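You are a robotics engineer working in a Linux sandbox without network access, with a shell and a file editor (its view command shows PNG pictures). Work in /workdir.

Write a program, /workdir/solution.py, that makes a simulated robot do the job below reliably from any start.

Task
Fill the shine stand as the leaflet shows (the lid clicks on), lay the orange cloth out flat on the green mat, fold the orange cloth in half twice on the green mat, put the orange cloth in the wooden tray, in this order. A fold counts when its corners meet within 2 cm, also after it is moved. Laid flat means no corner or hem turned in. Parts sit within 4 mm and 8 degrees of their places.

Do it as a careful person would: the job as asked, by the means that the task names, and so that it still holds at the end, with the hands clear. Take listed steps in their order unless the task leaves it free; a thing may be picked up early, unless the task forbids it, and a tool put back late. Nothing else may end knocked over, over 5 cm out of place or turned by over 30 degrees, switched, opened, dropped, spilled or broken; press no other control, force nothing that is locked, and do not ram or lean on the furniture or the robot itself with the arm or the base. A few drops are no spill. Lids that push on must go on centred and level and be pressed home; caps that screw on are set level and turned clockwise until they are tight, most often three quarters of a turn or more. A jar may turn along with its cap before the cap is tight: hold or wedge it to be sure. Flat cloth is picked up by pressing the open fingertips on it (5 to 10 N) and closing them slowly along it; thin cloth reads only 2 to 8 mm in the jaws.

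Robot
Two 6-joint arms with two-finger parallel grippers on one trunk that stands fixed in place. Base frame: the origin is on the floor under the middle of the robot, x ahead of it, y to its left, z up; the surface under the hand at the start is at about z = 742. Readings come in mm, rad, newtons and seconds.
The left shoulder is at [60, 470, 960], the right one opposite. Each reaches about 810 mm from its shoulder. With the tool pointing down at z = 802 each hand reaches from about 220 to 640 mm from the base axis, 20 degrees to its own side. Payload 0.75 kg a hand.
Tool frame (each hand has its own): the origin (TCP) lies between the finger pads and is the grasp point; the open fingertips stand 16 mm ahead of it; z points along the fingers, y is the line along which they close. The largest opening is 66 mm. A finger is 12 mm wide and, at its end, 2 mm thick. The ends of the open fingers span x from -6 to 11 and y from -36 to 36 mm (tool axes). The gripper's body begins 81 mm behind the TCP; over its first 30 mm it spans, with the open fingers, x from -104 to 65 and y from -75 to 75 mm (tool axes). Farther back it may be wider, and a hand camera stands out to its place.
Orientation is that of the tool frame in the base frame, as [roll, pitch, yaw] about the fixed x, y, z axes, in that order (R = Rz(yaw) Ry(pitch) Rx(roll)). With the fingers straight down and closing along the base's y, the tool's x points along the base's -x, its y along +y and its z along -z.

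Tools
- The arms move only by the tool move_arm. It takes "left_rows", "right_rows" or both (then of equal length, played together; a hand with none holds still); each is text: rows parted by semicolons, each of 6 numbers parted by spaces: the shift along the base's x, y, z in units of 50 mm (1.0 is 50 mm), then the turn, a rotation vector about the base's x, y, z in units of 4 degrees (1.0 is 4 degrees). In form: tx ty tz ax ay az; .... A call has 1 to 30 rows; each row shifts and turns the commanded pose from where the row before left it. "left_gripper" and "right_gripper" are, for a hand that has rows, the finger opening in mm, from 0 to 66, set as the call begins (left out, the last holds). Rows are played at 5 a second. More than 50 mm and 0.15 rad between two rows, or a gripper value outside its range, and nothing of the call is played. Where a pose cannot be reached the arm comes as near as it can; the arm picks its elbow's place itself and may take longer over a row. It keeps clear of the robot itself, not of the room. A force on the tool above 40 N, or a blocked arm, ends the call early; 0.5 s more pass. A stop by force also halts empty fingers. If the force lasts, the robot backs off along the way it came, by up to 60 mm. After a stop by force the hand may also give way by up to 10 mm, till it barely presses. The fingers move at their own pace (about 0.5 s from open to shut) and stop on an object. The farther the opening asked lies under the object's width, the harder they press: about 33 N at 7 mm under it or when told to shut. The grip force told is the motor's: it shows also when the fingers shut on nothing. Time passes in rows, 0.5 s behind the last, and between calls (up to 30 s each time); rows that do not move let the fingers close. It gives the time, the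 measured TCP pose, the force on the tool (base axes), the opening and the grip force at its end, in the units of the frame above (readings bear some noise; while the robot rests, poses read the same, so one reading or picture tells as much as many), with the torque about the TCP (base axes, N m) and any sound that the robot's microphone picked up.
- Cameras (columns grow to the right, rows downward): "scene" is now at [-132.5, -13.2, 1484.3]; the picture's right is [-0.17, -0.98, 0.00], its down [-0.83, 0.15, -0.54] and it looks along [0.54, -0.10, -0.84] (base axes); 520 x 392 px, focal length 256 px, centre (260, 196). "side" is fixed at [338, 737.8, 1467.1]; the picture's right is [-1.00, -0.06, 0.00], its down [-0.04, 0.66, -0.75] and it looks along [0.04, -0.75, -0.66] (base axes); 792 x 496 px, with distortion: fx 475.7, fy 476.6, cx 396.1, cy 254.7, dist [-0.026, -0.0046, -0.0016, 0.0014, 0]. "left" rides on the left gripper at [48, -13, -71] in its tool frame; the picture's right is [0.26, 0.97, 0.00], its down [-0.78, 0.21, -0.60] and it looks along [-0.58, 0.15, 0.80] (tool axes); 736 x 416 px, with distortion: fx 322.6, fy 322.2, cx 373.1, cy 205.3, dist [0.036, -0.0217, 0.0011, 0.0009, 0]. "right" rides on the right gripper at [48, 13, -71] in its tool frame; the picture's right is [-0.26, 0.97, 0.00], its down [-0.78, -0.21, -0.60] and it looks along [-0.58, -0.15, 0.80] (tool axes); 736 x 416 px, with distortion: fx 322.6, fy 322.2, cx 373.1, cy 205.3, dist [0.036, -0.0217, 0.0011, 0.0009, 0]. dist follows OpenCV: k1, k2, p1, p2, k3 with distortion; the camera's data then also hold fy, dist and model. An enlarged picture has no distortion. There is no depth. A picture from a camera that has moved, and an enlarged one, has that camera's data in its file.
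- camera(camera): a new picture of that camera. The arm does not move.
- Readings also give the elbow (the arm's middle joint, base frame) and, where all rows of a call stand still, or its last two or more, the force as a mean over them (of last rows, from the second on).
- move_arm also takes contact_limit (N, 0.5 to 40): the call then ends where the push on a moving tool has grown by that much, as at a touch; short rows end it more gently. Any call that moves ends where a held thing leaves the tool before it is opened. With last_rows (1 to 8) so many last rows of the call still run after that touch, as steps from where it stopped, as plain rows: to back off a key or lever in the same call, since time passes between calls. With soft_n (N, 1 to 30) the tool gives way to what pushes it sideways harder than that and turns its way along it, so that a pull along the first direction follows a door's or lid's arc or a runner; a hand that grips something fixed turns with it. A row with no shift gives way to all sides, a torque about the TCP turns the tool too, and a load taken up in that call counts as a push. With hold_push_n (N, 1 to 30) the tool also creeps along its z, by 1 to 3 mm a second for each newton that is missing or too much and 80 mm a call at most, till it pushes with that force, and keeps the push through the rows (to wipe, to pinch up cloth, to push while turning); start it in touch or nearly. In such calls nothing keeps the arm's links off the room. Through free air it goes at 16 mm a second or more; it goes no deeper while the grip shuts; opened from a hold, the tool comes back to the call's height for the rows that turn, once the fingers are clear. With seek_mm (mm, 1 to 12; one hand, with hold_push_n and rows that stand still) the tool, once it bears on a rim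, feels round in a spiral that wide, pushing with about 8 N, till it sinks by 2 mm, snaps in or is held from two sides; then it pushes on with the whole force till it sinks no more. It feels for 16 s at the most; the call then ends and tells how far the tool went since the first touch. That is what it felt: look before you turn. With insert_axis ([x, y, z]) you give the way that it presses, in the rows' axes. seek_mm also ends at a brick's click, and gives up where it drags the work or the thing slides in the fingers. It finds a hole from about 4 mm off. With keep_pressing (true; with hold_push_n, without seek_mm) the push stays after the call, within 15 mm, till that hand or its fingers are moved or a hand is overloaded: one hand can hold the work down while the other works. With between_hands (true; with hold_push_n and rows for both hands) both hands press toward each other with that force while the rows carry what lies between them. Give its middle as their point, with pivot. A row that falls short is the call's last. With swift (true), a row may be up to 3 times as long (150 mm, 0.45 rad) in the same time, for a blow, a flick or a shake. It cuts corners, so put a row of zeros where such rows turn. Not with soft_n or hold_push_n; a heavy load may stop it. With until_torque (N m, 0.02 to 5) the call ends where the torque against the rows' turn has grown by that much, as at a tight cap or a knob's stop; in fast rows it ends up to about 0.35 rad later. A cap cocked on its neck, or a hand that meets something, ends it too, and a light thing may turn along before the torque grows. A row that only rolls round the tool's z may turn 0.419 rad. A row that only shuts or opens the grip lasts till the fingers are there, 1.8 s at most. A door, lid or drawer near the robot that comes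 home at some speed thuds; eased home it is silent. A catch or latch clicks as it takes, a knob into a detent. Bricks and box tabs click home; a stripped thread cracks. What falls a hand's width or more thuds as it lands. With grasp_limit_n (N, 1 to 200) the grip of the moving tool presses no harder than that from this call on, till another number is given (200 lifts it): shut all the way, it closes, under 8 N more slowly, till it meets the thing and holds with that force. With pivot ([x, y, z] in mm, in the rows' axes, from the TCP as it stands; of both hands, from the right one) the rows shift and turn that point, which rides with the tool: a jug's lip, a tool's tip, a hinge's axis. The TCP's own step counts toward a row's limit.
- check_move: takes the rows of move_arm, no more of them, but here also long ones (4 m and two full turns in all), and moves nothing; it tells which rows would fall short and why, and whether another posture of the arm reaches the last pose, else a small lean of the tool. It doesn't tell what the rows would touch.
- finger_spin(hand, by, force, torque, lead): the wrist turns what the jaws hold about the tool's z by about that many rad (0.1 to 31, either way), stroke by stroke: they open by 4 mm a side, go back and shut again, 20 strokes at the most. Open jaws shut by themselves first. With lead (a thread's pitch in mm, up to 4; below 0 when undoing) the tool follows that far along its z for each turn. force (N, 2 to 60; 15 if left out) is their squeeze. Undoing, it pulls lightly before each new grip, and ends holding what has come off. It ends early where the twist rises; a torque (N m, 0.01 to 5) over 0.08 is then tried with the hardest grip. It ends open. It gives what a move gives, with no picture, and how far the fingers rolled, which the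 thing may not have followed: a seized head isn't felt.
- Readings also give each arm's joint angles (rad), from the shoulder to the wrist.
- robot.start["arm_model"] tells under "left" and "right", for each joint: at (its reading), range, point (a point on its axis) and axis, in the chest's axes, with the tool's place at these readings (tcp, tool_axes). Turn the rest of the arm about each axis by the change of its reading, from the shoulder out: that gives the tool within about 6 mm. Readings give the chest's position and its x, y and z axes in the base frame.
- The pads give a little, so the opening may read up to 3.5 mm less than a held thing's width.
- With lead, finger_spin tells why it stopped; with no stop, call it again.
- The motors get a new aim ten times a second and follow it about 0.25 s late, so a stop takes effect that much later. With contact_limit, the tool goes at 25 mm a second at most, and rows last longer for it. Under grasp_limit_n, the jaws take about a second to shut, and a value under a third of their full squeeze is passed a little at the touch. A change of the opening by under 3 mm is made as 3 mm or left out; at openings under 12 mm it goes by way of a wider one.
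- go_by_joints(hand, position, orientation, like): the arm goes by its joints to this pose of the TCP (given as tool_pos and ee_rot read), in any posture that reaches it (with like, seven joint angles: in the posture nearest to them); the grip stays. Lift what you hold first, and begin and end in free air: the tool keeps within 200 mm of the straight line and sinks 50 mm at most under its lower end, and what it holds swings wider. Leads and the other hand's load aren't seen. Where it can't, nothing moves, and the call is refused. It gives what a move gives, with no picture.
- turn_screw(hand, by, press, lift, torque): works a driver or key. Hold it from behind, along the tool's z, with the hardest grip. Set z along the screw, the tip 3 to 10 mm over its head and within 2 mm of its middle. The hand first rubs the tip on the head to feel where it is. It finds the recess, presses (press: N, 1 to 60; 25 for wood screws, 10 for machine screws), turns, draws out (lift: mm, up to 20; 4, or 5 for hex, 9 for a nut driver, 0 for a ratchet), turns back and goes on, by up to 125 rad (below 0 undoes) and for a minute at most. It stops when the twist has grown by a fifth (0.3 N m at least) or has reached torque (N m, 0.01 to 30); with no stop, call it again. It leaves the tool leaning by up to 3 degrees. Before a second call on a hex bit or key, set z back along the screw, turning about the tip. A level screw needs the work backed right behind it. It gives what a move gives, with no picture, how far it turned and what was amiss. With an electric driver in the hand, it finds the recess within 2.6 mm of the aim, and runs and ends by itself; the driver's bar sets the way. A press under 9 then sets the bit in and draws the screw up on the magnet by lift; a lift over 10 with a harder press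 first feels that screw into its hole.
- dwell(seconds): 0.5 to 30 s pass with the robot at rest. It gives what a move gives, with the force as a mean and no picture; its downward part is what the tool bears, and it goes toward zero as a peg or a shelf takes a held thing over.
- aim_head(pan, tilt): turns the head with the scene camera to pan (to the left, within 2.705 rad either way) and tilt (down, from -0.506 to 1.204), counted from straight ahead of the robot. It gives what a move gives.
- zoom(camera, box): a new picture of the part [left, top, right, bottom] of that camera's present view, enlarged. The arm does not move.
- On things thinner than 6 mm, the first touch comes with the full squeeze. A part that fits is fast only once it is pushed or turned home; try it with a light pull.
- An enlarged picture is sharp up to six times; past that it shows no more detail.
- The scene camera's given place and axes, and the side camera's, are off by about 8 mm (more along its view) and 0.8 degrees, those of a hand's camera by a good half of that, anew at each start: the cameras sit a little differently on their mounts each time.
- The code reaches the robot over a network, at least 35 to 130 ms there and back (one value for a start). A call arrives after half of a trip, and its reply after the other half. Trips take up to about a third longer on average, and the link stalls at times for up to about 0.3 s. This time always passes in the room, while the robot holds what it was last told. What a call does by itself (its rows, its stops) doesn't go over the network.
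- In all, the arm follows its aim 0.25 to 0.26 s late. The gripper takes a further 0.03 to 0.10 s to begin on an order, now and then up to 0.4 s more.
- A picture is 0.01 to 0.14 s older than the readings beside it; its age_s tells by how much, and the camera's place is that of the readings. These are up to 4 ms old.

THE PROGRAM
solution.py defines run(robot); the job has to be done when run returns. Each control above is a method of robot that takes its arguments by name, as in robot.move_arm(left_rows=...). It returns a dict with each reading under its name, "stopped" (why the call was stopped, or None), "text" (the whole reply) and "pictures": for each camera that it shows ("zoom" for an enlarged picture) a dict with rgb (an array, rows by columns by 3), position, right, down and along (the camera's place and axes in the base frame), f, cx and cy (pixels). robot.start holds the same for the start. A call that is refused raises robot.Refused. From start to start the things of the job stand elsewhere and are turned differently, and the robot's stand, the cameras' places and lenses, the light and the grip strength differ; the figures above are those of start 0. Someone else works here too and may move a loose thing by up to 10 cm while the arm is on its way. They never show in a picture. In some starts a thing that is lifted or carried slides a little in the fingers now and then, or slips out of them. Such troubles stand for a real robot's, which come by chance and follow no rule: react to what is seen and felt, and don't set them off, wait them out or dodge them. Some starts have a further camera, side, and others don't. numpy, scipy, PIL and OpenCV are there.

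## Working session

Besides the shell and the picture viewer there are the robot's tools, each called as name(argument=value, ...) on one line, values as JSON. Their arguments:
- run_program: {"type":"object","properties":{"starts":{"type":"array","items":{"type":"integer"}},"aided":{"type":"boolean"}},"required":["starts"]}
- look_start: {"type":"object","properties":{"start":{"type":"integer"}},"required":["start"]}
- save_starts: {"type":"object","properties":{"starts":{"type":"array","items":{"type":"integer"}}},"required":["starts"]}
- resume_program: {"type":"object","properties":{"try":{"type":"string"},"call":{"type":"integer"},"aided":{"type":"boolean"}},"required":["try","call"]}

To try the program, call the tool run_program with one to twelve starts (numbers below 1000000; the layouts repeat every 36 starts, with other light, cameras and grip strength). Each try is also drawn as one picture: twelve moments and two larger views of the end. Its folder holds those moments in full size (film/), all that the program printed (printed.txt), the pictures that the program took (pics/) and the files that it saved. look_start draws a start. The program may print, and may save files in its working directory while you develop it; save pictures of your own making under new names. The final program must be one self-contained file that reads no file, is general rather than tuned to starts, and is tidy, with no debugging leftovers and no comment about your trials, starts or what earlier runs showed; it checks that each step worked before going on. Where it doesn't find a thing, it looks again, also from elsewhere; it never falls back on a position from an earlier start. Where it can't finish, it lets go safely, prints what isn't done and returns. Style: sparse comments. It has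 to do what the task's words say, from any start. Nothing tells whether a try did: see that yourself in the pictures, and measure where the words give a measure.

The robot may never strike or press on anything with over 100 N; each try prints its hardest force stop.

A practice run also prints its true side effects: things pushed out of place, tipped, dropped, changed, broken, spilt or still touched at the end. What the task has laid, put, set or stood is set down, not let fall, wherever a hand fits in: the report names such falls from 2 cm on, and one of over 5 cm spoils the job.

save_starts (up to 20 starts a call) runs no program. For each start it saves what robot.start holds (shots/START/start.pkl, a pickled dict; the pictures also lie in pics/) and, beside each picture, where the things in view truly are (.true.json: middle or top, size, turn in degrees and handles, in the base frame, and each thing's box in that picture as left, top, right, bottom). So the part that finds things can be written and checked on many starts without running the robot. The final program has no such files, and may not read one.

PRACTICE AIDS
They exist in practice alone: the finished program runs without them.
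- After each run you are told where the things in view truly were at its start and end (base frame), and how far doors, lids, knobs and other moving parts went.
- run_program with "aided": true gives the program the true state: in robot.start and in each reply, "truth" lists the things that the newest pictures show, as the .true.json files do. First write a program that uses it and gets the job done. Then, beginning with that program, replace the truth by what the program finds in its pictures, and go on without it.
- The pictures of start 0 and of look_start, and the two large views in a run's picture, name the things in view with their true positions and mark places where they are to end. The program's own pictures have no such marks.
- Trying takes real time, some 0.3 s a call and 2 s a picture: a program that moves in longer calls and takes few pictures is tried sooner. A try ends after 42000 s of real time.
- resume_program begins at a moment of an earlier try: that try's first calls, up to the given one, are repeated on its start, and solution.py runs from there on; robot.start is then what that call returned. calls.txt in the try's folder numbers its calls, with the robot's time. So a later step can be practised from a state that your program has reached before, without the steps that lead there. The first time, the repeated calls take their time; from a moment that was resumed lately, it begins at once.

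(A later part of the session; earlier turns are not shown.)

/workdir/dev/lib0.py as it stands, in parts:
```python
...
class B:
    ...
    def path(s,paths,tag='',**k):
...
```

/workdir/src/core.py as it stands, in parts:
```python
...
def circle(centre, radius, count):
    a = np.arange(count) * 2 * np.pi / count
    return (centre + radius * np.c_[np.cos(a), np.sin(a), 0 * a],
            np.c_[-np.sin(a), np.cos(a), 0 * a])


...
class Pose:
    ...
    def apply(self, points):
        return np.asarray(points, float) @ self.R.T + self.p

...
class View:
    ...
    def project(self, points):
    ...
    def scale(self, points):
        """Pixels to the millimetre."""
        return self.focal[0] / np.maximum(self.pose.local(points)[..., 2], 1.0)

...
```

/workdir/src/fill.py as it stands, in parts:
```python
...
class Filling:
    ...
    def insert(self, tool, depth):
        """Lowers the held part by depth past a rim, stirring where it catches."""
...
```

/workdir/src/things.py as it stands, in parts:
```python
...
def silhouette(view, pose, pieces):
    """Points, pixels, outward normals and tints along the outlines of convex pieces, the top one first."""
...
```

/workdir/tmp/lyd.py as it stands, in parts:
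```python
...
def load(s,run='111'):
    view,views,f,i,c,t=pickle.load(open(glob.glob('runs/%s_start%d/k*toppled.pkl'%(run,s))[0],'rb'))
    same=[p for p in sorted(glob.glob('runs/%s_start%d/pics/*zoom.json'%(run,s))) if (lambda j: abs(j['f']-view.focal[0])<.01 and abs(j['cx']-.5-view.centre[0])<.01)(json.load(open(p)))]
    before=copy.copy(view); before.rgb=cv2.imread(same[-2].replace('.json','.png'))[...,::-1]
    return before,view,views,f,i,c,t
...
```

run_program(starts=[0,1,2,3,5,7,8,10,12,13,16,17], aided=true)

```text
start 0: the program ran to its end; ended at 493 s after 264 calls; force stops 0; side effects: none; picture: runs/117_start0/film.png
truly, at the start (base frame, mm): small wax tin middle [300.0, 303.0, 754.0], turned -103.0 degrees; white lotion bottle middle [324.0, 372.0, 775.0], turned -62.0 degrees; red shine brush middle [318.0, 179.0, 755.0], turned 57.0 degrees; dauber middle [405.0, 330.0, 797.0], turned -90.0 degrees; blue tin lid middle [480.0, 353.0, 745.0], turned -23.0 degrees; orange cloth middle [514.0, -100.0, 753.0], its own corners [[633.0, -42.0, 745.0], [636.0, -200.0, 743.0], [414.0, -211.0, 743.0], [396.0, 55.0, 743.0]], 52% lying open; green mat top [495.0, -100.0, 742.0], turned -90.0 degrees; wooden tray top [465.0, -450.0, 745.0], turned -90.0 degrees; steel shank middle [355.0, 450.0, 762.0], turned 0.0 degrees
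truly, at the end (base frame, mm): small wax tin middle [296.0, 285.0, 766.0], turned 165.0 degrees; white lotion bottle middle [324.0, 372.0, 775.0], turned -62.0 degrees; red shine brush middle [555.0, 250.0, 763.0], turned -90.0 degrees; dauber middle [405.0, 330.0, 797.0], turned -90.0 degrees; blue tin lid middle [480.0, 353.0, 745.0], turned -23.0 degrees; orange cloth middle [514.0, -100.0, 753.0], its own corners [[633.0, -42.0, 745.0], [636.0, -200.0, 743.0], [414.0, -211.0, 743.0], [396.0, 55.0, 743.0]], 52% lying open; wooden tray top [465.0, -450.0, 745.0], turned -90.0 degrees

start 1: the program ran to its end; ended at 401 s after 228 calls; force stops 0; side effects: none; picture: runs/117_start1/film.png
truly, at the start (base frame, mm): small wax tin middle [241.0, 160.0, 754.0], turned 138.0 degrees; white lotion bottle middle [260.0, 334.0, 775.0], turned 57.0 degrees; red shine brush middle [347.0, 161.0, 756.0], turned 128.0 degrees; dauber middle [355.0, 330.0, 797.0], turned -90.0 degrees; blue tin lid middle [252.0, 263.0, 745.0], turned 96.0 degrees; orange cloth middle [457.0, -59.0, 753.0], its own corners [[545.0, 43.0, 744.0], [607.0, -102.0, 743.0], [417.0, -199.0, 743.0], [280.0, 29.0, 743.0]], 52% lying open; green mat top [445.0, -100.0, 742.0], turned -90.0 degrees; wooden tray top [415.0, -450.0, 745.0], turned -90.0 degrees; cork filler middle [410.0, 450.0, 762.0], turned 0.0 degrees; steel shank middle [305.0, 450.0, 762.0], turned 0.0 degrees; dark heel lift middle [410.0, 541.0, 763.0], turned -90.0 degrees; steel toe plate middle [516.0, 538.0, 761.0], turned -90.0 degrees; pale heel lift middle [305.0, 541.0, 763.0], turned -90.0 degrees; pale heel lift middle [410.0, 636.0, 763.0], turned -90.0 degrees; ribbed top piece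 middle [515.0, 636.0, 763.0], turned -90.0 degrees; dark heel lift middle [305.0, 636.0, 763.0], turned -90.0 degrees
truly, at the end (base frame, mm): small wax tin middle [445.0, 276.0, 762.0], turned -94.0 degrees; white lotion bottle middle [260.0, 334.0, 775.0], turned 57.0 degrees; red shine brush middle [506.0, 251.0, 763.0], turned -90.0 degrees; dauber middle [355.0, 330.0, 797.0], turned -90.0 degrees; blue tin lid middle [445.0, 276.0, 774.0], turned 143.0 degrees; orange cloth middle [457.0, -59.0, 753.0], its own corners [[545.0, 43.0, 744.0], [607.0, -102.0, 743.0], [417.0, -199.0, 743.0], [280.0, 29.0, 743.0]], 52% lying open; green mat top [445.0, -100.0, 742.0], turned -90.0 degrees; wooden tray top [415.0, -450.0, 745.0], turned -90.0 degrees

start 2: the program ran to its end; ended at 264 s after 152 calls; force stops 0; side effects: none; picture: runs/117_start2/film.png
truly, at the start (base frame, mm): small wax tin middle [346.0, 220.0, 754.0], turned -91.0 degrees; white lotion bottle middle [277.0, 337.0, 775.0], turned 16.0 degrees; red shine brush middle [412.0, 205.0, 755.0], turned -93.0 degrees; dauber middle [405.0, 330.0, 797.0], turned -90.0 degrees; blue tin lid middle [487.0, 374.0, 745.0], turned 3.0 degrees; orange cloth middle [465.0, -57.0, 753.0], its own corners [[538.0, 55.0, 744.0], [622.0, -76.0, 743.0], [438.0, -206.0, 743.0], [276.0, 5.0, 743.0]], 52% lying open; green mat top [495.0, -100.0, 742.0], turned -90.0 degrees; wooden tray top [465.0, -450.0, 745.0], turned -90.0 degrees; steel shank middle [355.0, 450.0, 762.0], turned 0.0 degrees; cork filler middle [460.0, 450.0, 762.0], turned 0.0 degrees
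truly, at the end (base frame, mm): small wax tin middle [497.0, 275.0, 763.0], turned 69.0 degrees; white lotion bottle middle [277.0, 337.0, 775.0], turned 16.0 degrees; red shine brush middle [556.0, 250.0, 763.0], turned -90.0 degrees; dauber middle [405.0, 330.0, 797.0], turned -90.0 degrees; blue tin lid middle [487.0, 374.0, 745.0], turned 3.0 degrees; orange cloth middle [465.0, -57.0, 753.0], its own corners [[538.0, 55.0, 744.0], [622.0, -76.0, 743.0], [438.0, -206.0, 743.0], [276.0, 5.0, 743.0]], 52% lying open; green mat top [495.0, -100.0, 742.0], turned -90.0 degrees; wooden tray top [465.0, -450.0, 745.0], turned -90.0 degrees

start 3: the program ran to its end; ended at 274 s after 154 calls; force stops 4, the hardest at 52 N; side effects: none; picture: runs/117_start3/film.png
truly, at the start (base frame, mm): small wax tin middle [305.0, 183.0, 754.0], turned 148.0 degrees; white lotion bottle middle [502.0, 366.0, 775.0], turned 154.0 degrees; red shine brush middle [406.0, 233.0, 755.0], turned -81.0 degrees; dauber middle [405.0, 330.0, 797.0], turned -90.0 degrees; blue tin lid middle [332.0, 305.0, 745.0], turned -2.0 degrees; orange cloth middle [461.0, -102.0, 753.0], its own corners [[550.0, -2.0, 744.0], [613.0, -147.0, 743.0], [410.0, -242.0, 743.0], [287.0, -8.0, 743.0]], 52% lying open; green mat top [495.0, -100.0, 742.0], turned -90.0 degrees; wooden tray top [465.0, -450.0, 745.0], turned -90.0 degrees; steel shank middle [355.0, 450.0, 762.0], turned 0.0 degrees; cork filler middle [460.0, 450.0, 762.0], turned 0.0 degrees; pale heel lift middle [355.0, 541.0, 763.0], turned -90.0 degrees; dark heel lift middle [460.0, 541.0, 763.0], turned -90.0 degrees
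truly, at the end (base frame, mm): small wax tin middle [498.0, 178.0, 780.0], turned 41.0 degrees; white lotion bottle middle [502.0, 366.0, 775.0], turned 154.0 degrees; red shine brush middle [555.0, 249.0, 763.0], turned -90.0 degrees; dauber middle [405.0, 330.0, 797.0], turned -90.0 degrees; blue tin lid middle [332.0, 305.0, 745.0], turned -2.0 degrees; orange cloth middle [461.0, -102.0, 753.0], its own corners [[550.0, -2.0, 744.0], [613.0, -147.0, 743.0], [410.0, -242.0, 743.0], [287.0, -8.0, 743.0]], 52% lying open; green mat top [495.0, -100.0, 742.0], turned -90.0 degrees; wooden tray top [465.0, -450.0, 745.0], turned -90.0 degrees

start 5: the program ran to its end; ended at 395 s after 231 calls; force stops 0; side effects: none; picture: runs/117_start5/film.png
truly, at the start (base frame, mm): small wax tin middle [346.0, 110.0, 754.0], turned 154.0 degrees; white lotion bottle middle [350.0, 237.0, 775.0], turned -147.0 degrees; red shine brush middle [446.0, 107.0, 756.0], turned 115.0 degrees; dauber middle [455.0, 280.0, 797.0], turned -90.0 degrees; blue tin lid middle [590.0, 302.0, 745.0], turned -35.0 degrees; orange cloth middle [527.0, -128.0, 753.0], its own corners [[588.0, -11.0, 744.0], [685.0, -136.0, 743.0], [512.0, -275.0, 743.0], [336.0, -83.0, 743.0]], 51% lying open; green mat top [545.0, -150.0, 742.0], turned -90.0 degrees; wooden tray top [515.0, -500.0, 745.0], turned -90.0 degrees; steel shank middle [405.0, 400.0, 762.0], turned 0.0 degrees; cork filler middle [510.0, 400.0, 762.0], turned 0.0 degrees; pale heel lift middle [405.0, 491.0, 763.0], turned -90.0 degrees
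truly, at the end (base frame, mm): small wax tin middle [545.0, 225.0, 762.0], turned -154.0 degrees; white lotion bottle middle [350.0, 237.0, 775.0], turned -147.0 degrees; red shine brush middle [607.0, 201.0, 763.0], turned -90.0 degrees; dauber middle [455.0, 280.0, 797.0], turned -90.0 degrees; blue tin lid middle [545.0, 225.0, 774.0], turned -15.0 degrees; orange cloth middle [527.0, -128.0, 753.0], its own corners [[588.0, -11.0, 744.0], [685.0, -136.0, 743.0], [512.0, -275.0, 743.0], [336.0, -83.0, 743.0]], 51% lying open; green mat top [545.0, -150.0, 742.0], turned -90.0 degrees; wooden tray top [515.0, -500.0, 745.0], turned -90.0 degrees

start 7: the program ran to its end; ended at 184 s after 108 calls; force stops 0; side effects: none; picture: runs/117_start7/film.png
truly, at the start (base frame, mm): small wax tin middle [250.0, 124.0, 754.0], turned -81.0 degrees; white lotion bottle middle [274.0, 306.0, 775.0], turned 52.0 degrees; red shine brush middle [348.0, 125.0, 755.0], turned 99.0 degrees; dauber middle [355.0, 280.0, 797.0], turned -90.0 degrees; blue tin lid middle [246.0, 223.0, 745.0], turned 100.0 degrees; orange cloth middle [448.0, -109.0, 753.0], its own corners [[516.0, 4.0, 744.0], [603.0, -128.0, 743.0], [424.0, -259.0, 743.0], [261.0, -54.0, 743.0]], 51% lying open; green mat top [445.0, -150.0, 742.0], turned -90.0 degrees; wooden tray top [415.0, -500.0, 745.0], turned -90.0 degrees; cork filler middle [410.0, 400.0, 762.0], turned 0.0 degrees; steel shank middle [305.0, 400.0, 762.0], turned 0.0 degrees; dark heel lift middle [410.0, 491.0, 763.0], turned -90.0 degrees; pale heel lift middle [305.0, 491.0, 763.0], turned -90.0 degrees; steel toe plate middle [516.0, 488.0, 761.0], turned -90.0 degrees; pale heel lift middle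 [410.0, 586.0, 763.0], turned -90.0 degrees; dark heel lift middle [305.0, 586.0, 763.0], turned -90.0 degrees
truly, at the end (base frame, mm): white lotion bottle middle [274.0, 306.0, 775.0], turned 52.0 degrees; red shine brush middle [507.0, 201.0, 763.0], turned 90.0 degrees; dauber middle [355.0, 280.0, 797.0], turned -90.0 degrees; blue tin lid middle [246.0, 223.0, 745.0], turned 100.0 degrees; orange cloth middle [448.0, -109.0, 753.0], its own corners [[516.0, 4.0, 744.0], [603.0, -128.0, 743.0], [424.0, -259.0, 743.0], [261.0, -54.0, 743.0]], 51% lying open; green mat top [445.0, -150.0, 742.0], turned -90.0 degrees; wooden tray top [415.0, -500.0, 745.0], turned -90.0 degrees

start 8: the program ran to its end; ended at 294 s after 158 calls; force stops 0; side effects: none; picture: runs/117_start8/film.png
truly, at the start (base frame, mm): small wax tin middle [295.0, 96.0, 754.0], turned 152.0 degrees; white lotion bottle middle [288.0, 283.0, 775.0], turned -95.0 degrees; red shine brush middle [386.0, 135.0, 755.0], turned 112.0 degrees; dauber middle [405.0, 230.0, 797.0], turned -90.0 degrees; blue tin lid middle [295.0, 210.0, 745.0], turned -87.0 degrees; orange cloth middle [543.0, -167.0, 753.0], its own corners [[643.0, -81.0, 744.0], [688.0, -232.0, 743.0], [471.0, -297.0, 743.0], [381.0, -54.0, 743.0]], 52% lying open; green mat top [495.0, -200.0, 742.0], turned -90.0 degrees; wooden tray top [465.0, -550.0, 745.0], turned -90.0 degrees; steel shank middle [355.0, 350.0, 762.0], turned 0.0 degrees; cork filler middle [460.0, 350.0, 762.0], turned 0.0 degrees; pale heel lift middle [355.0, 441.0, 763.0], turned -90.0 degrees
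truly, at the end (base frame, mm): small wax tin middle [420.0, 171.0, 755.0], turned 29.0 degrees; white lotion bottle middle [288.0, 283.0, 775.0], turned -95.0 degrees; red shine brush middle [318.0, 50.0, 756.0], turned 134.0 degrees; dauber middle [405.0, 230.0, 797.0], turned -90.0 degrees; blue tin lid middle [295.0, 210.0, 745.0], turned -87.0 degrees; orange cloth middle [543.0, -167.0, 753.0], its own corners [[643.0, -81.0, 744.0], [688.0, -232.0, 743.0], [471.0, -297.0, 743.0], [381.0, -54.0, 743.0]], 52% lying open; green mat top [495.0, -200.0, 742.0], turned -90.0 degrees; wooden tray top [465.0, -550.0, 745.0], turned -90.0 degrees

start 10: the program ran to its end; ended at 273 s after 153 calls; force stops 0; side effects: none; picture: runs/117_start10/film.png
truly, at the start (base frame, mm): small wax tin middle [313.0, 166.0, 754.0], turned 143.0 degrees; white lotion bottle middle [367.0, 384.0, 775.0], turned 167.0 degrees; red shine brush middle [405.0, 229.0, 755.0], turned -80.0 degrees; dauber middle [405.0, 330.0, 797.0], turned -90.0 degrees; blue tin lid middle [320.0, 289.0, 745.0], turned -137.0 degrees; orange cloth middle [512.0, -76.0, 753.0], its own corners [[587.0, 34.0, 743.0], [668.0, -104.0, 743.0], [482.0, -224.0, 743.0], [328.0, -9.0, 745.0]], 52% lying open; green mat top [495.0, -100.0, 742.0], turned -90.0 degrees; wooden tray top [465.0, -450.0, 745.0], turned -90.0 degrees; steel shank middle [355.0, 450.0, 762.0], turned 0.0 degrees; cork filler middle [460.0, 450.0, 762.0], turned 0.0 degrees
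truly, at the end (base frame, mm): small wax tin middle [495.0, 276.0, 762.0], turned 68.0 degrees; white lotion bottle middle [367.0, 384.0, 775.0], turned 167.0 degrees; red shine brush middle [562.0, 236.0, 774.0], turned -81.0 degrees; dauber middle [405.0, 330.0, 797.0], turned -90.0 degrees; blue tin lid middle [346.0, 190.0, 745.0], turned 6.0 degrees; orange cloth middle [512.0, -76.0, 753.0], its own corners [[587.0, 34.0, 743.0], [668.0, -104.0, 743.0], [482.0, -224.0, 743.0], [328.0, -9.0, 745.0]], 52% lying open; wooden tray top [465.0, -450.0, 745.0], turned -90.0 degrees

start 12: the program ran to its end; ended at 244 s after 132 calls; force stops 0; side effects: none; picture: runs/117_start12/film.png
truly, at the start (base frame, mm): small wax tin middle [349.0, 92.0, 754.0], turned -71.0 degrees; white lotion bottle middle [372.0, 274.0, 775.0], turned 178.0 degrees; red shine brush middle [445.0, 120.0, 755.0], turned -109.0 degrees; dauber middle [455.0, 230.0, 797.0], turned -90.0 degrees; blue tin lid middle [451.0, 293.0, 745.0], turned 69.0 degrees; orange cloth middle [505.0, -187.0, 753.0], its own corners [[593.0, -87.0, 744.0], [657.0, -232.0, 743.0], [455.0, -328.0, 743.0], [330.0, -96.0, 743.0]], 52% lying open; green mat top [545.0, -200.0, 742.0], turned -90.0 degrees; wooden tray top [515.0, -550.0, 745.0], turned -90.0 degrees; wooden tray middle [515.0, -550.0, 753.0], turned -90.0 degrees; steel shank middle [405.0, 350.0, 762.0], turned 0.0 degrees
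truly, at the end (base frame, mm): small wax tin middle [546.0, 175.0, 762.0], turned 112.0 degrees; white lotion bottle middle [372.0, 274.0, 775.0], turned 178.0 degrees; red shine brush middle [601.0, 152.0, 772.0], turned 99.0 degrees; dauber middle [455.0, 230.0, 797.0], turned -90.0 degrees; blue tin lid middle [546.0, 175.0, 774.0], turned 178.0 degrees; orange cloth middle [505.0, -187.0, 753.0], its own corners [[593.0, -87.0, 744.0], [657.0, -232.0, 743.0], [455.0, -328.0, 743.0], [330.0, -96.0, 743.0]], 52% lying open; green mat top [545.0, -200.0, 742.0], turned -90.0 degrees; wooden tray top [515.0, -550.0, 745.0], turned -90.0 degrees

start 13: the program ran to its end; ended at 311 s after 184 calls; force stops 0; side effects: none; picture: runs/117_start13/film.png
truly, at the start (base frame, mm): small wax tin middle [331.0, 129.0, 754.0], turned -23.0 degrees; white lotion bottle middle [351.0, 288.0, 775.0], turned -96.0 degrees; red shine brush middle [439.0, 118.0, 755.0], turned 20.0 degrees; dauber middle [455.0, 280.0, 797.0], turned -90.0 degrees; blue tin lid middle [340.0, 217.0, 745.0], turned -145.0 degrees; orange cloth middle [578.0, -201.0, 753.0], its own corners [[678.0, -114.0, 744.0], [723.0, -265.0, 743.0], [512.0, -332.0, 743.0], [418.0, -89.0, 743.0]], 52% lying open; green mat top [545.0, -150.0, 742.0], turned -90.0 degrees; wooden tray top [515.0, -500.0, 745.0], turned -90.0 degrees; steel shank middle [405.0, 400.0, 762.0], turned 0.0 degrees; cork filler middle [510.0, 400.0, 762.0], turned 0.0 degrees; pale heel lift middle [405.0, 491.0, 763.0], turned -90.0 degrees
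truly, at the end (base frame, mm): small wax tin middle [545.0, 225.0, 762.0], turned -147.0 degrees; white lotion bottle middle [351.0, 288.0, 775.0], turned -96.0 degrees; red shine brush middle [606.0, 201.0, 763.0], turned 91.0 degrees; dauber middle [455.0, 280.0, 797.0], turned -90.0 degrees; blue tin lid middle [545.0, 225.0, 774.0], turned 104.0 degrees; orange cloth middle [578.0, -201.0, 753.0], its own corners [[678.0, -114.0, 744.0], [723.0, -265.0, 743.0], [512.0, -332.0, 743.0], [418.0, -89.0, 743.0]], 52% lying open; green mat top [545.0, -150.0, 742.0], turned -90.0 degrees; wooden tray top [515.0, -500.0, 745.0], turned -90.0 degrees

start 16: the program ran to its end; ended at 390 s after 231 calls; force stops 0; side effects: none; picture: runs/117_start16/film.png
truly, at the start (base frame, mm): small wax tin middle [370.0, 123.0, 754.0], turned -35.0 degrees; white lotion bottle middle [333.0, 210.0, 775.0], turned 98.0 degrees; red shine brush middle [458.0, 164.0, 755.0], turned -83.0 degrees; dauber middle [455.0, 280.0, 797.0], turned -90.0 degrees; blue tin lid middle [340.0, 331.0, 745.0], turned -174.0 degrees; orange cloth middle [585.0, -178.0, 753.0], its own corners [[694.0, -101.0, 744.0], [722.0, -257.0, 743.0], [508.0, -303.0, 743.0], [433.0, -51.0, 743.0]], 52% lying open; green mat top [545.0, -150.0, 742.0], turned -90.0 degrees; wooden tray top [515.0, -500.0, 745.0], turned -90.0 degrees; steel shank middle [405.0, 400.0, 762.0], turned 0.0 degrees; cork filler middle [510.0, 400.0, 762.0], turned 0.0 degrees
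truly, at the end (base frame, mm): small wax tin middle [547.0, 226.0, 762.0], turned 41.0 degrees; white lotion bottle middle [333.0, 210.0, 775.0], turned 98.0 degrees; red shine brush middle [605.0, 201.0, 763.0], turned -90.0 degrees; dauber middle [455.0, 280.0, 797.0], turned -90.0 degrees; blue tin lid middle [441.0, 230.0, 745.0], turned 16.0 degrees; orange cloth middle [585.0, -178.0, 753.0], its own corners [[694.0, -101.0, 744.0], [722.0, -257.0, 743.0], [508.0, -303.0, 743.0], [433.0, -51.0, 743.0]], 52% lying open; green mat top [545.0, -150.0, 742.0], turned -90.0 degrees; wooden tray top [515.0, -500.0, 745.0], turned -90.0 degrees

start 17: the program ran to its end; ended at 197 s after 110 calls; force stops 0; side effects: sh tin on the floor; picture: runs/117_start17/film.png
truly, at the start (base frame, mm): small wax tin middle [301.0, 134.0, 756.0], turned 109.0 degrees; white lotion bottle middle [296.0, 389.0, 775.0], turned -10.0 degrees; red shine brush middle [397.0, 216.0, 755.0], turned 93.0 degrees; dauber middle [405.0, 330.0, 797.0], turned -90.0 degrees; blue tin lid middle [315.0, 254.0, 745.0], turned 102.0 degrees; orange cloth middle [494.0, -130.0, 753.0], its own corners [[604.0, -54.0, 744.0], [631.0, -209.0, 743.0], [413.0, -253.0, 743.0], [347.0, 1.0, 743.0]], 52% lying open; green mat top [495.0, -100.0, 742.0], turned -90.0 degrees; wooden tray top [465.0, -450.0, 745.0], turned -90.0 degrees; steel shank middle [355.0, 450.0, 762.0], turned 0.0 degrees; cork filler middle [460.0, 450.0, 762.0], turned 0.0 degrees; wooden tray middle [465.0, -450.0, 753.0], turned -90.0 degrees; pale heel lift middle [355.0, 541.0, 763.0], turned -90.0 degrees; dark heel lift middle [460.0, 541.0, 763.0], turned -90.0 degrees
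truly, at the end (base frame, mm): white lotion bottle middle [296.0, 389.0, 775.0], turned -10.0 degrees; red shine brush middle [397.0, 220.0, 757.0], turned 101.0 degrees; dauber middle [405.0, 330.0, 797.0], turned -90.0 degrees; blue tin lid middle [315.0, 254.0, 745.0], turned 102.0 degrees; orange cloth middle [494.0, -130.0, 753.0], its own corners [[604.0, -54.0, 744.0], [631.0, -209.0, 743.0], [413.0, -253.0, 743.0], [347.0, 1.0, 743.0]], 52% lying open; green mat top [495.0, -100.0, 742.0], turned -90.0 degrees; wooden tray top [465.0, -450.0, 745.0], turned -90.0 degrees
```

```bash
cd /workdir && cp dev/solution_113.py solution.py; for s in 0 1 2 3 5 7 8 10 12 13 16 17; do echo "== $s"; grep -E "DROPPED|RESULT|righting|fallen|aside|STOPPED|REFUSED|Error" runs/117_start$s/log.txt | cut -c1-100; done
```

```text
== 0
DROPPED tin 0 call 29 [10.  0. 46.] [-102.  325.   12.] 0
DROPPED tin 1 call 41 [ 9.   0.2 30. ] [-132.  371.   13.] 180
  fallen 735 0.82 [366.7 273.  752. ] [ 0.  -0.1 -1. ] TRUE -1.0 0.6 3.0 t180
righting wax tin 3 4 [-51.  12. 298. 293. 180.   2.] [  0.3   0.3 -10. ] [ 1.  -0.  -9.9]
  aside 64 l 0.7 -0.7 -0.8 F-2 1 1 o51.1
  fallen 711 0.78 [299.8 291.9 752.8] [ 0. -0. -1.] TRUE -0.2 0.4 2.2 t180
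righting wax tin 9 4 [-46.  12. 298. 293. 180.   2.] [ 2.7 -0.1 -9.6] [ 3.1  0.  -9.5]
  aside 84 l -0.2 0.1 -0.4 F1 0 1 o51.1
  fallen 711 0.75 [295.1 296.  752.5] [ 0.  -0.1 -1. ] TRUE -0.6 0.2 2.5 t180
righting wax tin 9 4 [-46.  12. 298. 293. 180.   2.] [ 2.4  0.  -9.7] [ 3.1  0.  -9.5]
  aside 104 l -1.9 1.9 -0.7 F-2 1 1 o51.1
  fallen 721 0.78 [298.1 293.3 752.3] [ 0.1 -0.1 -1. ] TRUE -0.5 -0.0 2.7 t180
righting wax tin 8 4 [-46.  12. 298. 293. 180.   2.] [ 1.4  0.2 -9.9] [ 2.1  0.  -9.8]
  aside 123 l -0.7 -0.4 -0.9 F0 0 1 o51.1
  fallen 715 0.72 [298.3 293.7 752.5] [ 0.1 -0.  -1. ] TRUE -0.7 -0.5 2.5 t180
righting wax tin 7 4 [-46.  12. 298. 293. 180.   2.] [  0.4   0.4 -10. ] [ 1.   0.  -9.9]
  aside 144 l 0.3 -0.5 0.9 F0 -1 2 o51.1
  fallen 716 0.74 [298.4 290.3 752. ] [ 0.  -0.1 -1. ] TRUE -0.8 0.9 3.0 t180
righting wax tin 6 4 [-46.  12. 298. 293. 180.   2.] [ 1.4  0.1 -9.9] [ 2.1 -0.  -9.8]
  aside 165 l -1.2 1.9 -0.0 F0 1 1 o51.1
  fallen 716 0.75 [296.9 294.7 753.2] [ 0.  -0.1 -1. ] TRUE -0.4 0.6 1.8 t180
righting wax tin 12 4 [-19.  -7. 294. 279.  90.   5.] [ 3.4  0.  -9.4] [-9.1  0.  -4.1]
  aside 184 l 0.4 -0.6 -1.4 F-2 3 2 o51.1
RESULT wax tin False
DROPPED brush 0 call 200 [11.   0.1 30. ] [-72. 325.  15.] 78
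  fallen 240 0.79 [426.1 227.9 757.1] [-1.  -0.1  0.2] TRUE -0.2 0.1 -0.1 t78
righting brush 10 1 [-15.   4. 335. 146.  29.   6.] [-1.1  1.9 -9.8] [-0.5  8.7 -4.8]
  fallen 240 0.79 [426.2 227.9 757. ] [-1.  -0.1  0.2] TRUE -0.2 0.0 0.0 t78
righting brush 10 1 [-15.   4. 335. 146.  29.   6.] [-1.2  1.8 -9.8] [-0.5  8.7 -4.8]
  aside 229 l 0.4 0.3 0.4 F-1 5 2 o29.2
  fallen 240 0.96 [333.8 143.2 756.2] [-0. -0.  1.] TRUE -0.4 0.3 -0.2 t2
RESULT brush True
== 1
DROPPED tin 0 call 26 [10.   0.2 46. ] [-121.  331.   24.] 90
  fallen 554 0.8 [322.4 230.5 765.3] [ 0.7  0.8 -0. ] TRUE -0.2 0.4 0.7 t90
  fallen 580 0.79 [320.3 232.5 764.8] [ 0.7  0.8 -0. ] TRUE -0.1 0.4 1.2 t90
RESULT wax tin True
DROPPED lid 0 call 79 [15.   0.2 49. ] [-94. 340.   3.] 0
DROPPED lid 1 call 91 [ 1.  0. 57.] [-91. 347.   3.] 0
DROPPED lid 2 call 106 [ 6.   0.1 49. ] [-89. 359.   3.] 0
  fallen 32 0.9 [354.2 259.1 744.3] [-0. -0.  1.] TRUE 0.0 -0.3 0.7 t0
RESULT tin lid True
DROPPED brush 0 call 149 [12.   0.9 53.9] [-101.  260.   14.] 1
  fallen 1194 0.82 [358.9 196.1 754. ] [ 0. -0. -1.] TRUE -16.8 -36.3 2.0 t1
righting brush 6 1 [-51.  11. 293. 150. 180.   2.] [-1.3  0.1 -9.9] [-1.   0.  -9.9]
  aside 165 l -0.4 -0.9 0.3 F0 -1 2 o33.8
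  fallen 1145 0.86 [292.9 146.7 755.3] [-0.  -0.1 -1. ] TRUE 0.2 -0.8 0.7 t179
righting brush 22 1 [-10.   2. 303. 159.  65.   2.] [ 5.4 -0.  -8.4] [-9.8 -0.  -1.9]
  fallen 1143 0.87 [292.6 146.8 756.2] [-0. -0. -1.] TRUE 0.5 -0.9 -0.2 t179
righting brush 32 1 [-10.   2. 303. 159.  65.   2.] [ 5.5  0.  -8.4] [-9.8 -0.  -1.9]
  aside 194 l 1.1 -0.9 0.5 F-3 0 3 o33.8
  fallen 240 0.98 [311.7 169.4 753.7] [ 0.1 -0.   1. ] TRUE 0.5 -0.5 1.3 t0
RESULT brush True
== 2
DROPPED tin 0 call 26 [13.   0.3 46. ] [-73. 378.  24.] 90
  fallen 434 0.85 [423.4 273.3 765.6] [ 0.1 -1.   0.1] TRUE 0.1 1.6 0.4 t90
  fallen 630 0.91 [497.2 271.2 761.4] [-0.1  0.  -1. ] TRUE 0.3 -1.0 1.6 t180
RESULT wax tin the wax tin is out of reach
DROPPED brush 0 call 87 [13.  1. 54.] [-56. 301.  28.] 94
  fallen 1388 0.67 [439.5 197.3 770.4] [-0.8 -0.6 -0.1] TRUE 0.4 0.4 -0.4 t94
righting brush 17 5 [ -5.   5. 322. 162.  29.   5.] [-2.6  0.9 -9.6] [-0.  -8.7 -4.8]
  fallen 1399 0.66 [440.1 197.4 769.7] [-0.8 -0.6 -0.1] TRUE -0.2 0.3 0.3 t94
righting brush 17 5 [ -6.   5. 322. 162.  29.   5.] [-2.4  0.8 -9.7] [-0.  -8.7 -4.8]
  aside 119 l 0.7 0.7 -1.0 F-4 3 2 o29.1
  fallen 240 0.98 [326.2 167.9 755. ] [-0.1 -0.1  1. ] TRUE -0.6 -0.1 -0.0 t0
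RESULT brush True
== 3
DROPPED tin 0 call 26 [11.   0.5 46. ] [-97. 324.  42.] 0
STOPPED 34 stopped in row 1 (left hand): the force on the tool passed its limit at 43 N (the reading
STOPPED 36 stopped in row 4 (left hand): the force on the tool passed its limit at 52 N (the reading
STOPPED 38 stopped in row 4 (left hand): the force on the tool passed its limit at 46 N (the reading
STOPPED 40 stopped in row 4 (left hand): the force on the tool passed its limit at 48 N (the reading
RESULT wax tin not taken
DROPPED brush 0 call 67 [ 2.   0.4 46. ] [-68. 338.  13.] 0
DROPPED brush 1 call 88 [ 1.   0.3 46. ] [-65. 339.  13.] 0
DROPPED brush 2 call 125 [18.  1. 46.] [ 36. 351.  31.] 0
  fallen 240 0.9 [540.8 243.6 772.5] [0. 0. 1.] TRUE -0.5 -0.2 0.5 t0
RESULT brush True
== 5
DROPPED tin 0 call 26 [ 4.   0.1 46. ] [-149.  291.   25.] 41
  fallen 443 0.86 [395.3 140.6 767.2] [-0.7 -0.2  0.7] TRUE -0.7 -0.2 -0.2 t41
RESULT wax tin True
DROPPED lid 0 call 74 [ 7.   0.4 49. ] [ 30. 450.   3.] 0
DROPPED lid 1 call 86 [17.   0.8 49. ] [  5. 389.  35.] 23
  fallen 121 0.95 [549.3 239.1 777.9] [0.1 0.3 0.9] TRUE -1.2 0.1 -0.9 t23
RESULT tin lid True
DROPPED brush 0 call 143 [ 3.  0. 54.] [-66. 274.  13.] 0
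DROPPED brush 1 call 156 [ 9.  1. 54.] [-92. 277.  14.] 179
  fallen 1361 0.85 [451.4 126.8 755.4] [ 0. -0. -1.] TRUE 0.2 -0.1 0.6 t179
righting brush 22 1 [-24.  -3. 383. 109.  65.   2.] [ 6.2  0.  -7.9] [-9.8 -0.  -1.9]
  aside 178 l -0.5 -0.3 -0.4 F-4 2 2 o34.0
  fallen 240 0.93 [381.9 111.9 756.1] [ 0.2 -0.2  1. ] TRUE 0.8 -1.6 -1.1 t0
RESULT brush True
== 7
DROPPED tin 0 call 25 [ 6.   0.2 46. ] [-215.  287.   13.] 180
  fallen 611 0.86 [223.6 139.2 752.8] [-0. -0. -1.] TRUE 0.2 0.2 2.2 t180
RESULT wax tin the wax tin is out of reach
DROPPED brush 0 call 50 [16.  1. 30.] [ 20. 322.  31.] 0
DROPPED brush 1 call 63 [13.   0.9 30. ] [ 18. 372.  31.] 0
DROPPED brush 2 call 75 [ 5.   0.9 30. ] [ 34. 365.  31.] 0
  fallen 240 0.97 [473.3 221.1 771.9] [-0.2  0.   1. ] TRUE -1.9 0.6 1.1 t0
RESULT brush True
== 8
STOPPED 22 stopped in row 5 (left hand): the held thing left the tool; the commanded pose is now the
DROPPED tin 0 call 27 [ 7.   0.4 46. ] [-227.  265.   12.] 0
DROPPED tin 1 call 39 [ 1.  0. 46.] [-184.  253.   12.] 0
DROPPED tin 2 call 55 [14.   0.2 46. ] [-75. 370.  13.] 180
  fallen 619 0.99 [423.8 174.1 753.5] [ 0.  -0.1 -1. ] TRUE 0.2 0.0 1.5 t180
RESULT wax tin the wax tin is out of reach
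DROPPED brush 0 call 81 [ 3.   0.2 52.6] [-111.  334.   13.] 0
  fallen 1137 0.86 [373.8  96.4 754.8] [-0.1 -0.  -1. ] TRUE 14.6 41.2 0.2 t0
righting brush 3 1 [-46.  12. 319.  54. 180.   2.] [  0.4  -0.7 -10. ] [ -0.  -0. -10.]
  aside 96 l -0.1 -0.1 0.3 F-1 -1 3 o34.4
  fallen 1164 0.91 [321.9  52.  755.9] [-0. -0. -1.] TRUE -0.4 -0.1 0.1 t179
righting brush 13 1 [-46.  12. 319.  54. 180.   2.] [ 1.  -0.5 -9.9] [ 1.   0.  -9.9]
  fallen 1162 0.89 [322.2  52.  756.2] [-0. -0. -1.] TRUE -0.6 -0.2 -0.2 t179
righting brush 13 1 [-46.  12. 319.  54. 180.   2.] [ 1.1 -0.5 -9.9] [ 1.   0.  -9.9]
  aside 124 l 1.3 -1.2 1.3 F-1 3 1 o34.2
  fallen 240 0.89 [324.9  49.4 756.6] [-0. -0. -1.] TRUE -0.3 0.4 -0.6 t179
righting brush 13 1 [-46.  12. 319.  54. 180.   2.] [  0.   -0.4 -10. ] [ -0.  -0. -10.]
  aside 144 l 0.6 0.5 0.4 F0 -1 1 o34.1
  fallen 311 0.6 [321.   51.2 757.2] [-0.3 -0.3 -0.9] TRUE 2.6 1.7 -1.2 t179
RESULT brush the brush is out of reach
== 10
DROPPED tin 0 call 27 [ 5.  0. 46.] [-131.  289.   12.] 0
DROPPED tin 1 call 39 [12.   0.2 46. ] [-66. 354.  27.] 51
  fallen 417 0.92 [428.9 251.3 768.8] [0.8 0.2 0.6] TRUE 0.0 -0.5 0.2 t51
RESULT wax tin True
DROPPED lid 0 call 89 [ 9.   0.5 49. ] [-109.  302.   33.] 0
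  fallen 711 0.9 [345.9 187.4 744.5] [-0.  0. -1.] TRUE -0.5 -0.0 0.5 t180
RESULT tin lid no plan
DROPPED brush 0 call 126 [10.   0.7 30. ] [-14. 296.  31.] 0
DROPPED brush 1 call 138 [16.   1.  46.1] [ 67. 336.  32.] 60
  fallen 1533 0.73 [561.9 231.8 774. ] [0.8 0.2 0.5] TRUE -0.1 -0.0 0.0 t60
RESULT brush the brush is out of reach
== 12
DROPPED tin 0 call 29 [10.   0.5 46. ] [-132.  344.   26.] 47
  fallen 386 0.9 [413.3 143.  768.5] [-0.7  0.2  0.7] TRUE -0.8 -0.7 -0.5 t47
RESULT wax tin True
DROPPED lid 0 call 72 [16.   0.4 73. ] [-11. 463.   3.] 0
  fallen 117 0.93 [533.5 261.3 746. ] [ 0. -0.  1.] TRUE 0.6 -0.5 -1.0 t0
RESULT tin lid True
DROPPED brush 0 call 117 [22.   1.  77.4] [ 56. 352.  30.] 20
  fallen 240 0.86 [600.6 149.8 771.7] [ 0.4 -0.   0.9] TRUE -0.0 -0.4 0.3 t20
RESULT brush the brush is out of reach
== 13
DROPPED tin 0 call 25 [19.   0.6 46. ] [-57. 360.  23.] 30
  fallen 879 0.93 [487.  207.7 763.4] [-0.5  0.   0.9] TRUE -0.7 -0.6 1.6 t30
RESULT wax tin True
DROPPED lid 0 call 72 [ 2.  0. 57.] [-182.  352.    3.] 0
DROPPED lid 1 call 86 [19.   0.7 49. ] [-76. 360.   3.] 0
DROPPED lid 2 call 99 [ 8.   0.4 49. ] [-42. 375.  21.] 46
  fallen 32 0.99 [501.5 222.2 761.9] [-0.7 -0.   0.7] TRUE -0.2 -0.2 1.1 t46
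RESULT tin lid True
DROPPED brush 0 call 149 [ 3.   0.2 54.1] [-76. 274.  23.] 13
  fallen 240 0.89 [465.3 122.4 766. ] [-0.  -0.2  1. ] TRUE 1.9 -1.3 -1.0 t13
RESULT brush True
== 16
DROPPED tin 0 call 26 [10.   0.5 46. ] [-89. 320.  42.] 0
DROPPED tin 1 call 50 [ 8.  1. 33.] [-12. 346.  30.] 0
DROPPED tin 2 call 64 [22.  1. 30.] [  0. 385.  26.] 15
  fallen 768 0.9 [540.8 243.8 767.3] [ 0.  -0.3  1. ] TRUE -0.3 -0.6 0.7 t15
RESULT wax tin True
DROPPED lid 0 call 113 [ 1.  0. 81.] [-194.  460.    3.] 0
DROPPED lid 1 call 127 [ 0.  0. 73.] [-190.  449.    3.] 0
DROPPED lid 2 call 140 [18.   0.4 73. ] [-68. 357.  21.] 48
RESULT tin lid the tin lid was not found
DROPPED brush 0 call 173 [ 1.   0.  46.1] [-76. 311.  15.] 90
  fallen 1899 0.21 [444.  201.2 751.7] [0.6 0.2 0.7] TRUE 21.6 -33.2 5.3 t90
  fallen 102 0.16 [435.8 230.1 793.7] [-0.5  0.   0.9] TRUE 29.8 -62.1 -36.7 t90
  fallen 240 0.94 [461.5 171.7 754.4] [-0.1  0.   1. ] TRUE -0.9 -0.7 0.6 t0
RESULT brush True
== 17
DROPPED tin 0 call 25 [11.   0.5 46. ] [-93. 306.  42.] 0
RESULT wax tin not taken
DROPPED brush 0 call 69 [ 4.   0.3 46. ] [-64. 324.  13.] 0
DROPPED brush 1 call 82 [ 2.   0.3 46. ] [-98. 320.  15.] 90
  fallen 421 0.45 [343.7 240.1 801.7] [0.8 0.2 0.6] TRUE 45.3 -19.5 -44.7 t90
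RESULT brush the brush was not found
```

```bash
cd /workdir && head -5 runs/114_start873/calls.txt | cut -c1-250; grep -l "left the tool" runs/*/calls.txt | wc -l; ls -d runs/*/ | wc -l; grep -n "left the tool" runs/*/log.txt | grep -v "11[567]_" | cut -c1-90 | head -70
```

```text
1 1.6 s go_by_joints
2 3.4 s go_by_joints
3 4.7 s aim_head
4 5.8 s dwell
5 5.9 s camera
0
691
runs/008_start1/log.txt:8:STOPPED 38 stopped in row 3 (left hand): the held thing left the
runs/008_start6/log.txt:8:STOPPED 44 stopped in row 3 (left hand): the held thing left the
runs/010_start14/log.txt:4:STOPPED 11 stopped in row 3 (left hand): the held thing left th
runs/010_start2/log.txt:4:STOPPED 13 stopped in row 3 (left hand): the held thing left the
runs/011_start2/log.txt:4:STOPPED 13 stopped in row 3 (right hand): the held thing left th
runs/012_start14/log.txt:8:STOPPED 26 stopped in row 3 (left hand): the held thing left th
runs/019_start12/log.txt:19:STOPPED 64 stopped in row 2 (left hand): the held thing left t
runs/023_start6/log.txt:8:STOPPED 21 stopped in row 5 (left hand): the held thing left the
runs/023_start9/log.txt:8:STOPPED 23 stopped in row 5 (left hand): the held thing left the
runs/026_start3/log.txt:9:STOPPED 29 stopped in row 3 (right hand): the held thing left th
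runs/042_start17/log.txt:14:STOPPED 56 stopped in row 3 (left hand): the held thing left t
runs/042_start3/log.txt:14:STOPPED 55 stopped in row 3 (left hand): the held thing left th
runs/042_start4/log.txt:14:STOPPED 57 stopped in row 3 (left hand): the held thing left th
runs/043_start1/log.txt:16:STOPPED 46 stopped in row 5 (right hand): the held thing left t
runs/043_start12/log.txt:14:STOPPED 51 stopped in row 4 (right hand): the held thing left 
runs/043_start5/log.txt:14:STOPPED 51 stopped in row 4 (left hand): the held thing left th
runs/043_start7/log.txt:10:STOPPED 33 stopped in row 4 (right hand): the held thing left t
runs/044_start1/log.txt:16:STOPPED 51 stopped in row 4 (left hand): the held thing left th
runs/044_start15/log.txt:8:STOPPED 31 stopped in row 3 (right hand): the held thing left t
runs/044_start2/log.txt:14:STOPPED 52 stopped in row 4 (right hand): the held thing left t
runs/044_start3/log.txt:8:STOPPED 32 stopped in row 3 (right hand): the held thing left th
runs/046_start3/log.txt:17:STOPPED 57 stopped in row 4 (left hand): the held thing left th
runs/046_start4/log.txt:17:STOPPED 55 stopped in row 4 (right hand): the held thing left t
runs/047_start1/log.txt:23:STOPPED 78 stopped in row 3 (left hand): the held thing left th
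runs/047_start12/log.txt:21:STOPPED 84 stopped in row 3 (left hand): the held thing left t
runs/047_start15/log.txt:21:STOPPED 83 stopped in row 3 (left hand): the held thing left t
runs/074_start7/log.txt:15:STOPPED 46 stopped in row 3 (right hand): the held thing left t
runs/080_start85/log.txt:31:STOPPED 95 stopped in row 13 (left hand): the held thing left 
runs/081_start109/log.txt:105:STOPPED 307 stopped in row 3 (right hand): the held thing le
runs/081_start82/log.txt:100:STOPPED 286 stopped in row 21 (right hand): the held thing le
runs/081_start83/log.txt:99:STOPPED 290 stopped in row 13 (left hand): the held thing left
runs/086_start12/log.txt:43:STOPPED 139 stopped in row 3 (left hand): the held thing left 
runs/087_start16/log.txt:40:STOPPED 119 stopped in row 3 (right hand): the held thing left
runs/088_start221/log.txt:9:STOPPED 45 stopped in row 5 (left hand): the held thing left t
runs/088_start225/log.txt:30:STOPPED 97 stopped in row 7 (left hand): the held thing left 
runs/101_start356/log.txt:40:STOPPED 105 stopped in row 5 (left hand): the held thing left
runs/101_start356/log.txt:98:STOPPED 212 stopped in row 4 (left hand): the held thing left
runs/111_start9/log.txt:8:STOPPED 23 stopped in row 5 (left hand): the held thing left the
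runs/111_start9/log.txt:34:STOPPED 86 stopped in row 7 (left hand): the held thing left th
runs/112_start6/log.txt:8:STOPPED 21 stopped in row 8 (left hand): the held thing left the
```

```bash
cd /workdir && export OMP_NUM_THREADS=1 && sed -n '/DROPPED tin 0/,/RESULT/p' runs/117_start2/log.txt | cut -c1-170; sed -n '/DROPPED lid 2/,/RESULT/p' runs/117_start16/log.txt | cut -c1-170; ls runs/117_start2/*.pkl | head -20; cat > tmp/ov.py <<'EOF'
import sys; sys.path.insert(0,'/workdir/src')
from fill import *
def crop(view,pose,kind,r=60):
    im=view.rgb.copy(); c=view.project(pose.apply([0,0,kind.height/2])); h=int(r*view.scale(pose.p)); S=400/(2*h)
    M=np.array([[S,0,200-S*c[0]],[0,S,200-S*c[1]]]); im=cv2.warpAffine(im,M,(400,400),flags=cv2.INTER_CUBIC)
    for p in silhouette(view,pose,kind.body)[1]: cv2.circle(im,tuple(np.int32(M@[*p,1])),1,(0,255,0),-1)
    return im
if __name__=='__main__':
    rows=[]
    for f,k in zip(sys.argv[1::2],sys.argv[2::2]):
        views,_,pose=pickle.load(open(f,'rb')); rows.append(np.hstack([crop(v,pose,eval(k)) for v in views]))
    cv2.imwrite('/workdir/tmp/v.png',np.vstack(rows)[...,::-1])
EOF
F=$(ls runs/117_start2/*fallen.pkl | head -2); IFS=$'\n'; set -- $F; python3 tmp/ov.py "$1" TIN "$2" TIN
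```

```text
DROPPED tin 0 call 26 [13.   0.3 46. ] [-73. 378.  24.] 90
state tin0 at call 31
    wax tin 0.58    tin lid 0.73    brush 1.0    bottle 1.0    dauber 0.64
  fallen 434 0.85 [423.4 273.3 765.6] [ 0.1 -1.   0.1] TRUE 0.1 1.6 0.4 t90
plan wax tin [-3.  2.  7.  0. 48.]
lean 0
  near 0.48 [ 0.7 -0.4 -0.8] TRUE -0.6 1.9 1.2 t90
  shut 42 l -0.0 -2.3 -0.1 F-3 2 2 o51.1
  way 24 0
  in hand 0.66 [-0.4 -0.5 -2.3] [-4.5 -2.4  1.1] TRUE -0.4 -0.6 -2.0 t174
  down 6.6 50 l 0.6 0.1 1.1 F-4 2 1 o51.1
  down 5.5 51 l 1.1 -0.3 3.4 F-4 2 5 o51.1
  down 5.5 52 l 1.3 -0.6 4.5 F-6 2 6 o51.1
  stir 53 l 3.4 -1.8 3.9 F6 -2 1 o51.1
  down 4.3 54 l 1.7 -0.8 4.3 F-2 0 7 o51.1
  stir 55 l 2.4 -0.3 4.1 F7 -2 -1 o51.1
  down 3.1 56 l 2.2 -0.5 6.5 F-7 2 9 o51.1
  placed 0.32 [-0.4  1.2  0.7] [-0.5 -4.7 -0. ] TRUE 0.2 -1.5 0.5 t180
  placed 0.28 [ 8.2  4.5 -8.1] [-3.2 -6.2 -0. ] TRUE 0.2 -1.5 0.5 t180
    wax tin 0.56    tin lid 0.73    brush 0.89    bottle 0.99    dauber 0.69
  fallen 630 0.91 [497.2 271.2 761.4] [-0.1  0.  -1. ] TRUE 0.3 -1.0 1.6 t180
RESULT wax tin the wax tin is out of reach
DROPPED lid 2 call 140 [18.   0.4 73. ] [-68. 357.  21.] 48
state lid2 at call 145
    tin lid 0.25    brush 0.89    bottle 1.0    dauber 0.71
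    tin lid 0.3    brush 0.89    bottle 1.0    dauber 0.71
    tin lid 0.2    brush 0.84    bottle 0.0    dauber 0.64
    tin lid 0.2    brush 0.76    bottle 0.86    dauber 0.74
    tin lid 0.0    brush 0.0    bottle 0.28    dauber 0.0
    tin lid 0.0    brush 0.0    bottle 0.34    dauber 0.0
RESULT tin lid the tin lid was not found
runs/117_start2/brush0.pkl
runs/117_start2/k01 wax tin near.pkl
runs/117_start2/k02 drop tin.pkl
runs/117_start2/k03 fallen.pkl
runs/117_start2/k04 wax tin near.pkl
runs/117_start2/k05 wax tin held.pkl
runs/117_start2/k06 wax tin placed.pkl
runs/117_start2/k07 wax tin placed.pkl
runs/117_start2/k08 fallen.pkl
runs/117_start2/k09 brush near.pkl
runs/117_start2/k10 drop brush.pkl
runs/117_start2/k11 fallen.pkl
runs/117_start2/k12 brush near.pkl
runs/117_start2/k13 fallen.pkl
runs/117_start2/k14 brush near.pkl
runs/117_start2/k15 fallen.pkl
runs/117_start2/k16 brush near.pkl
runs/117_start2/k17 brush held.pkl
runs/117_start2/k18 brush placed.pkl
runs/117_start2/tin0.pkl
```

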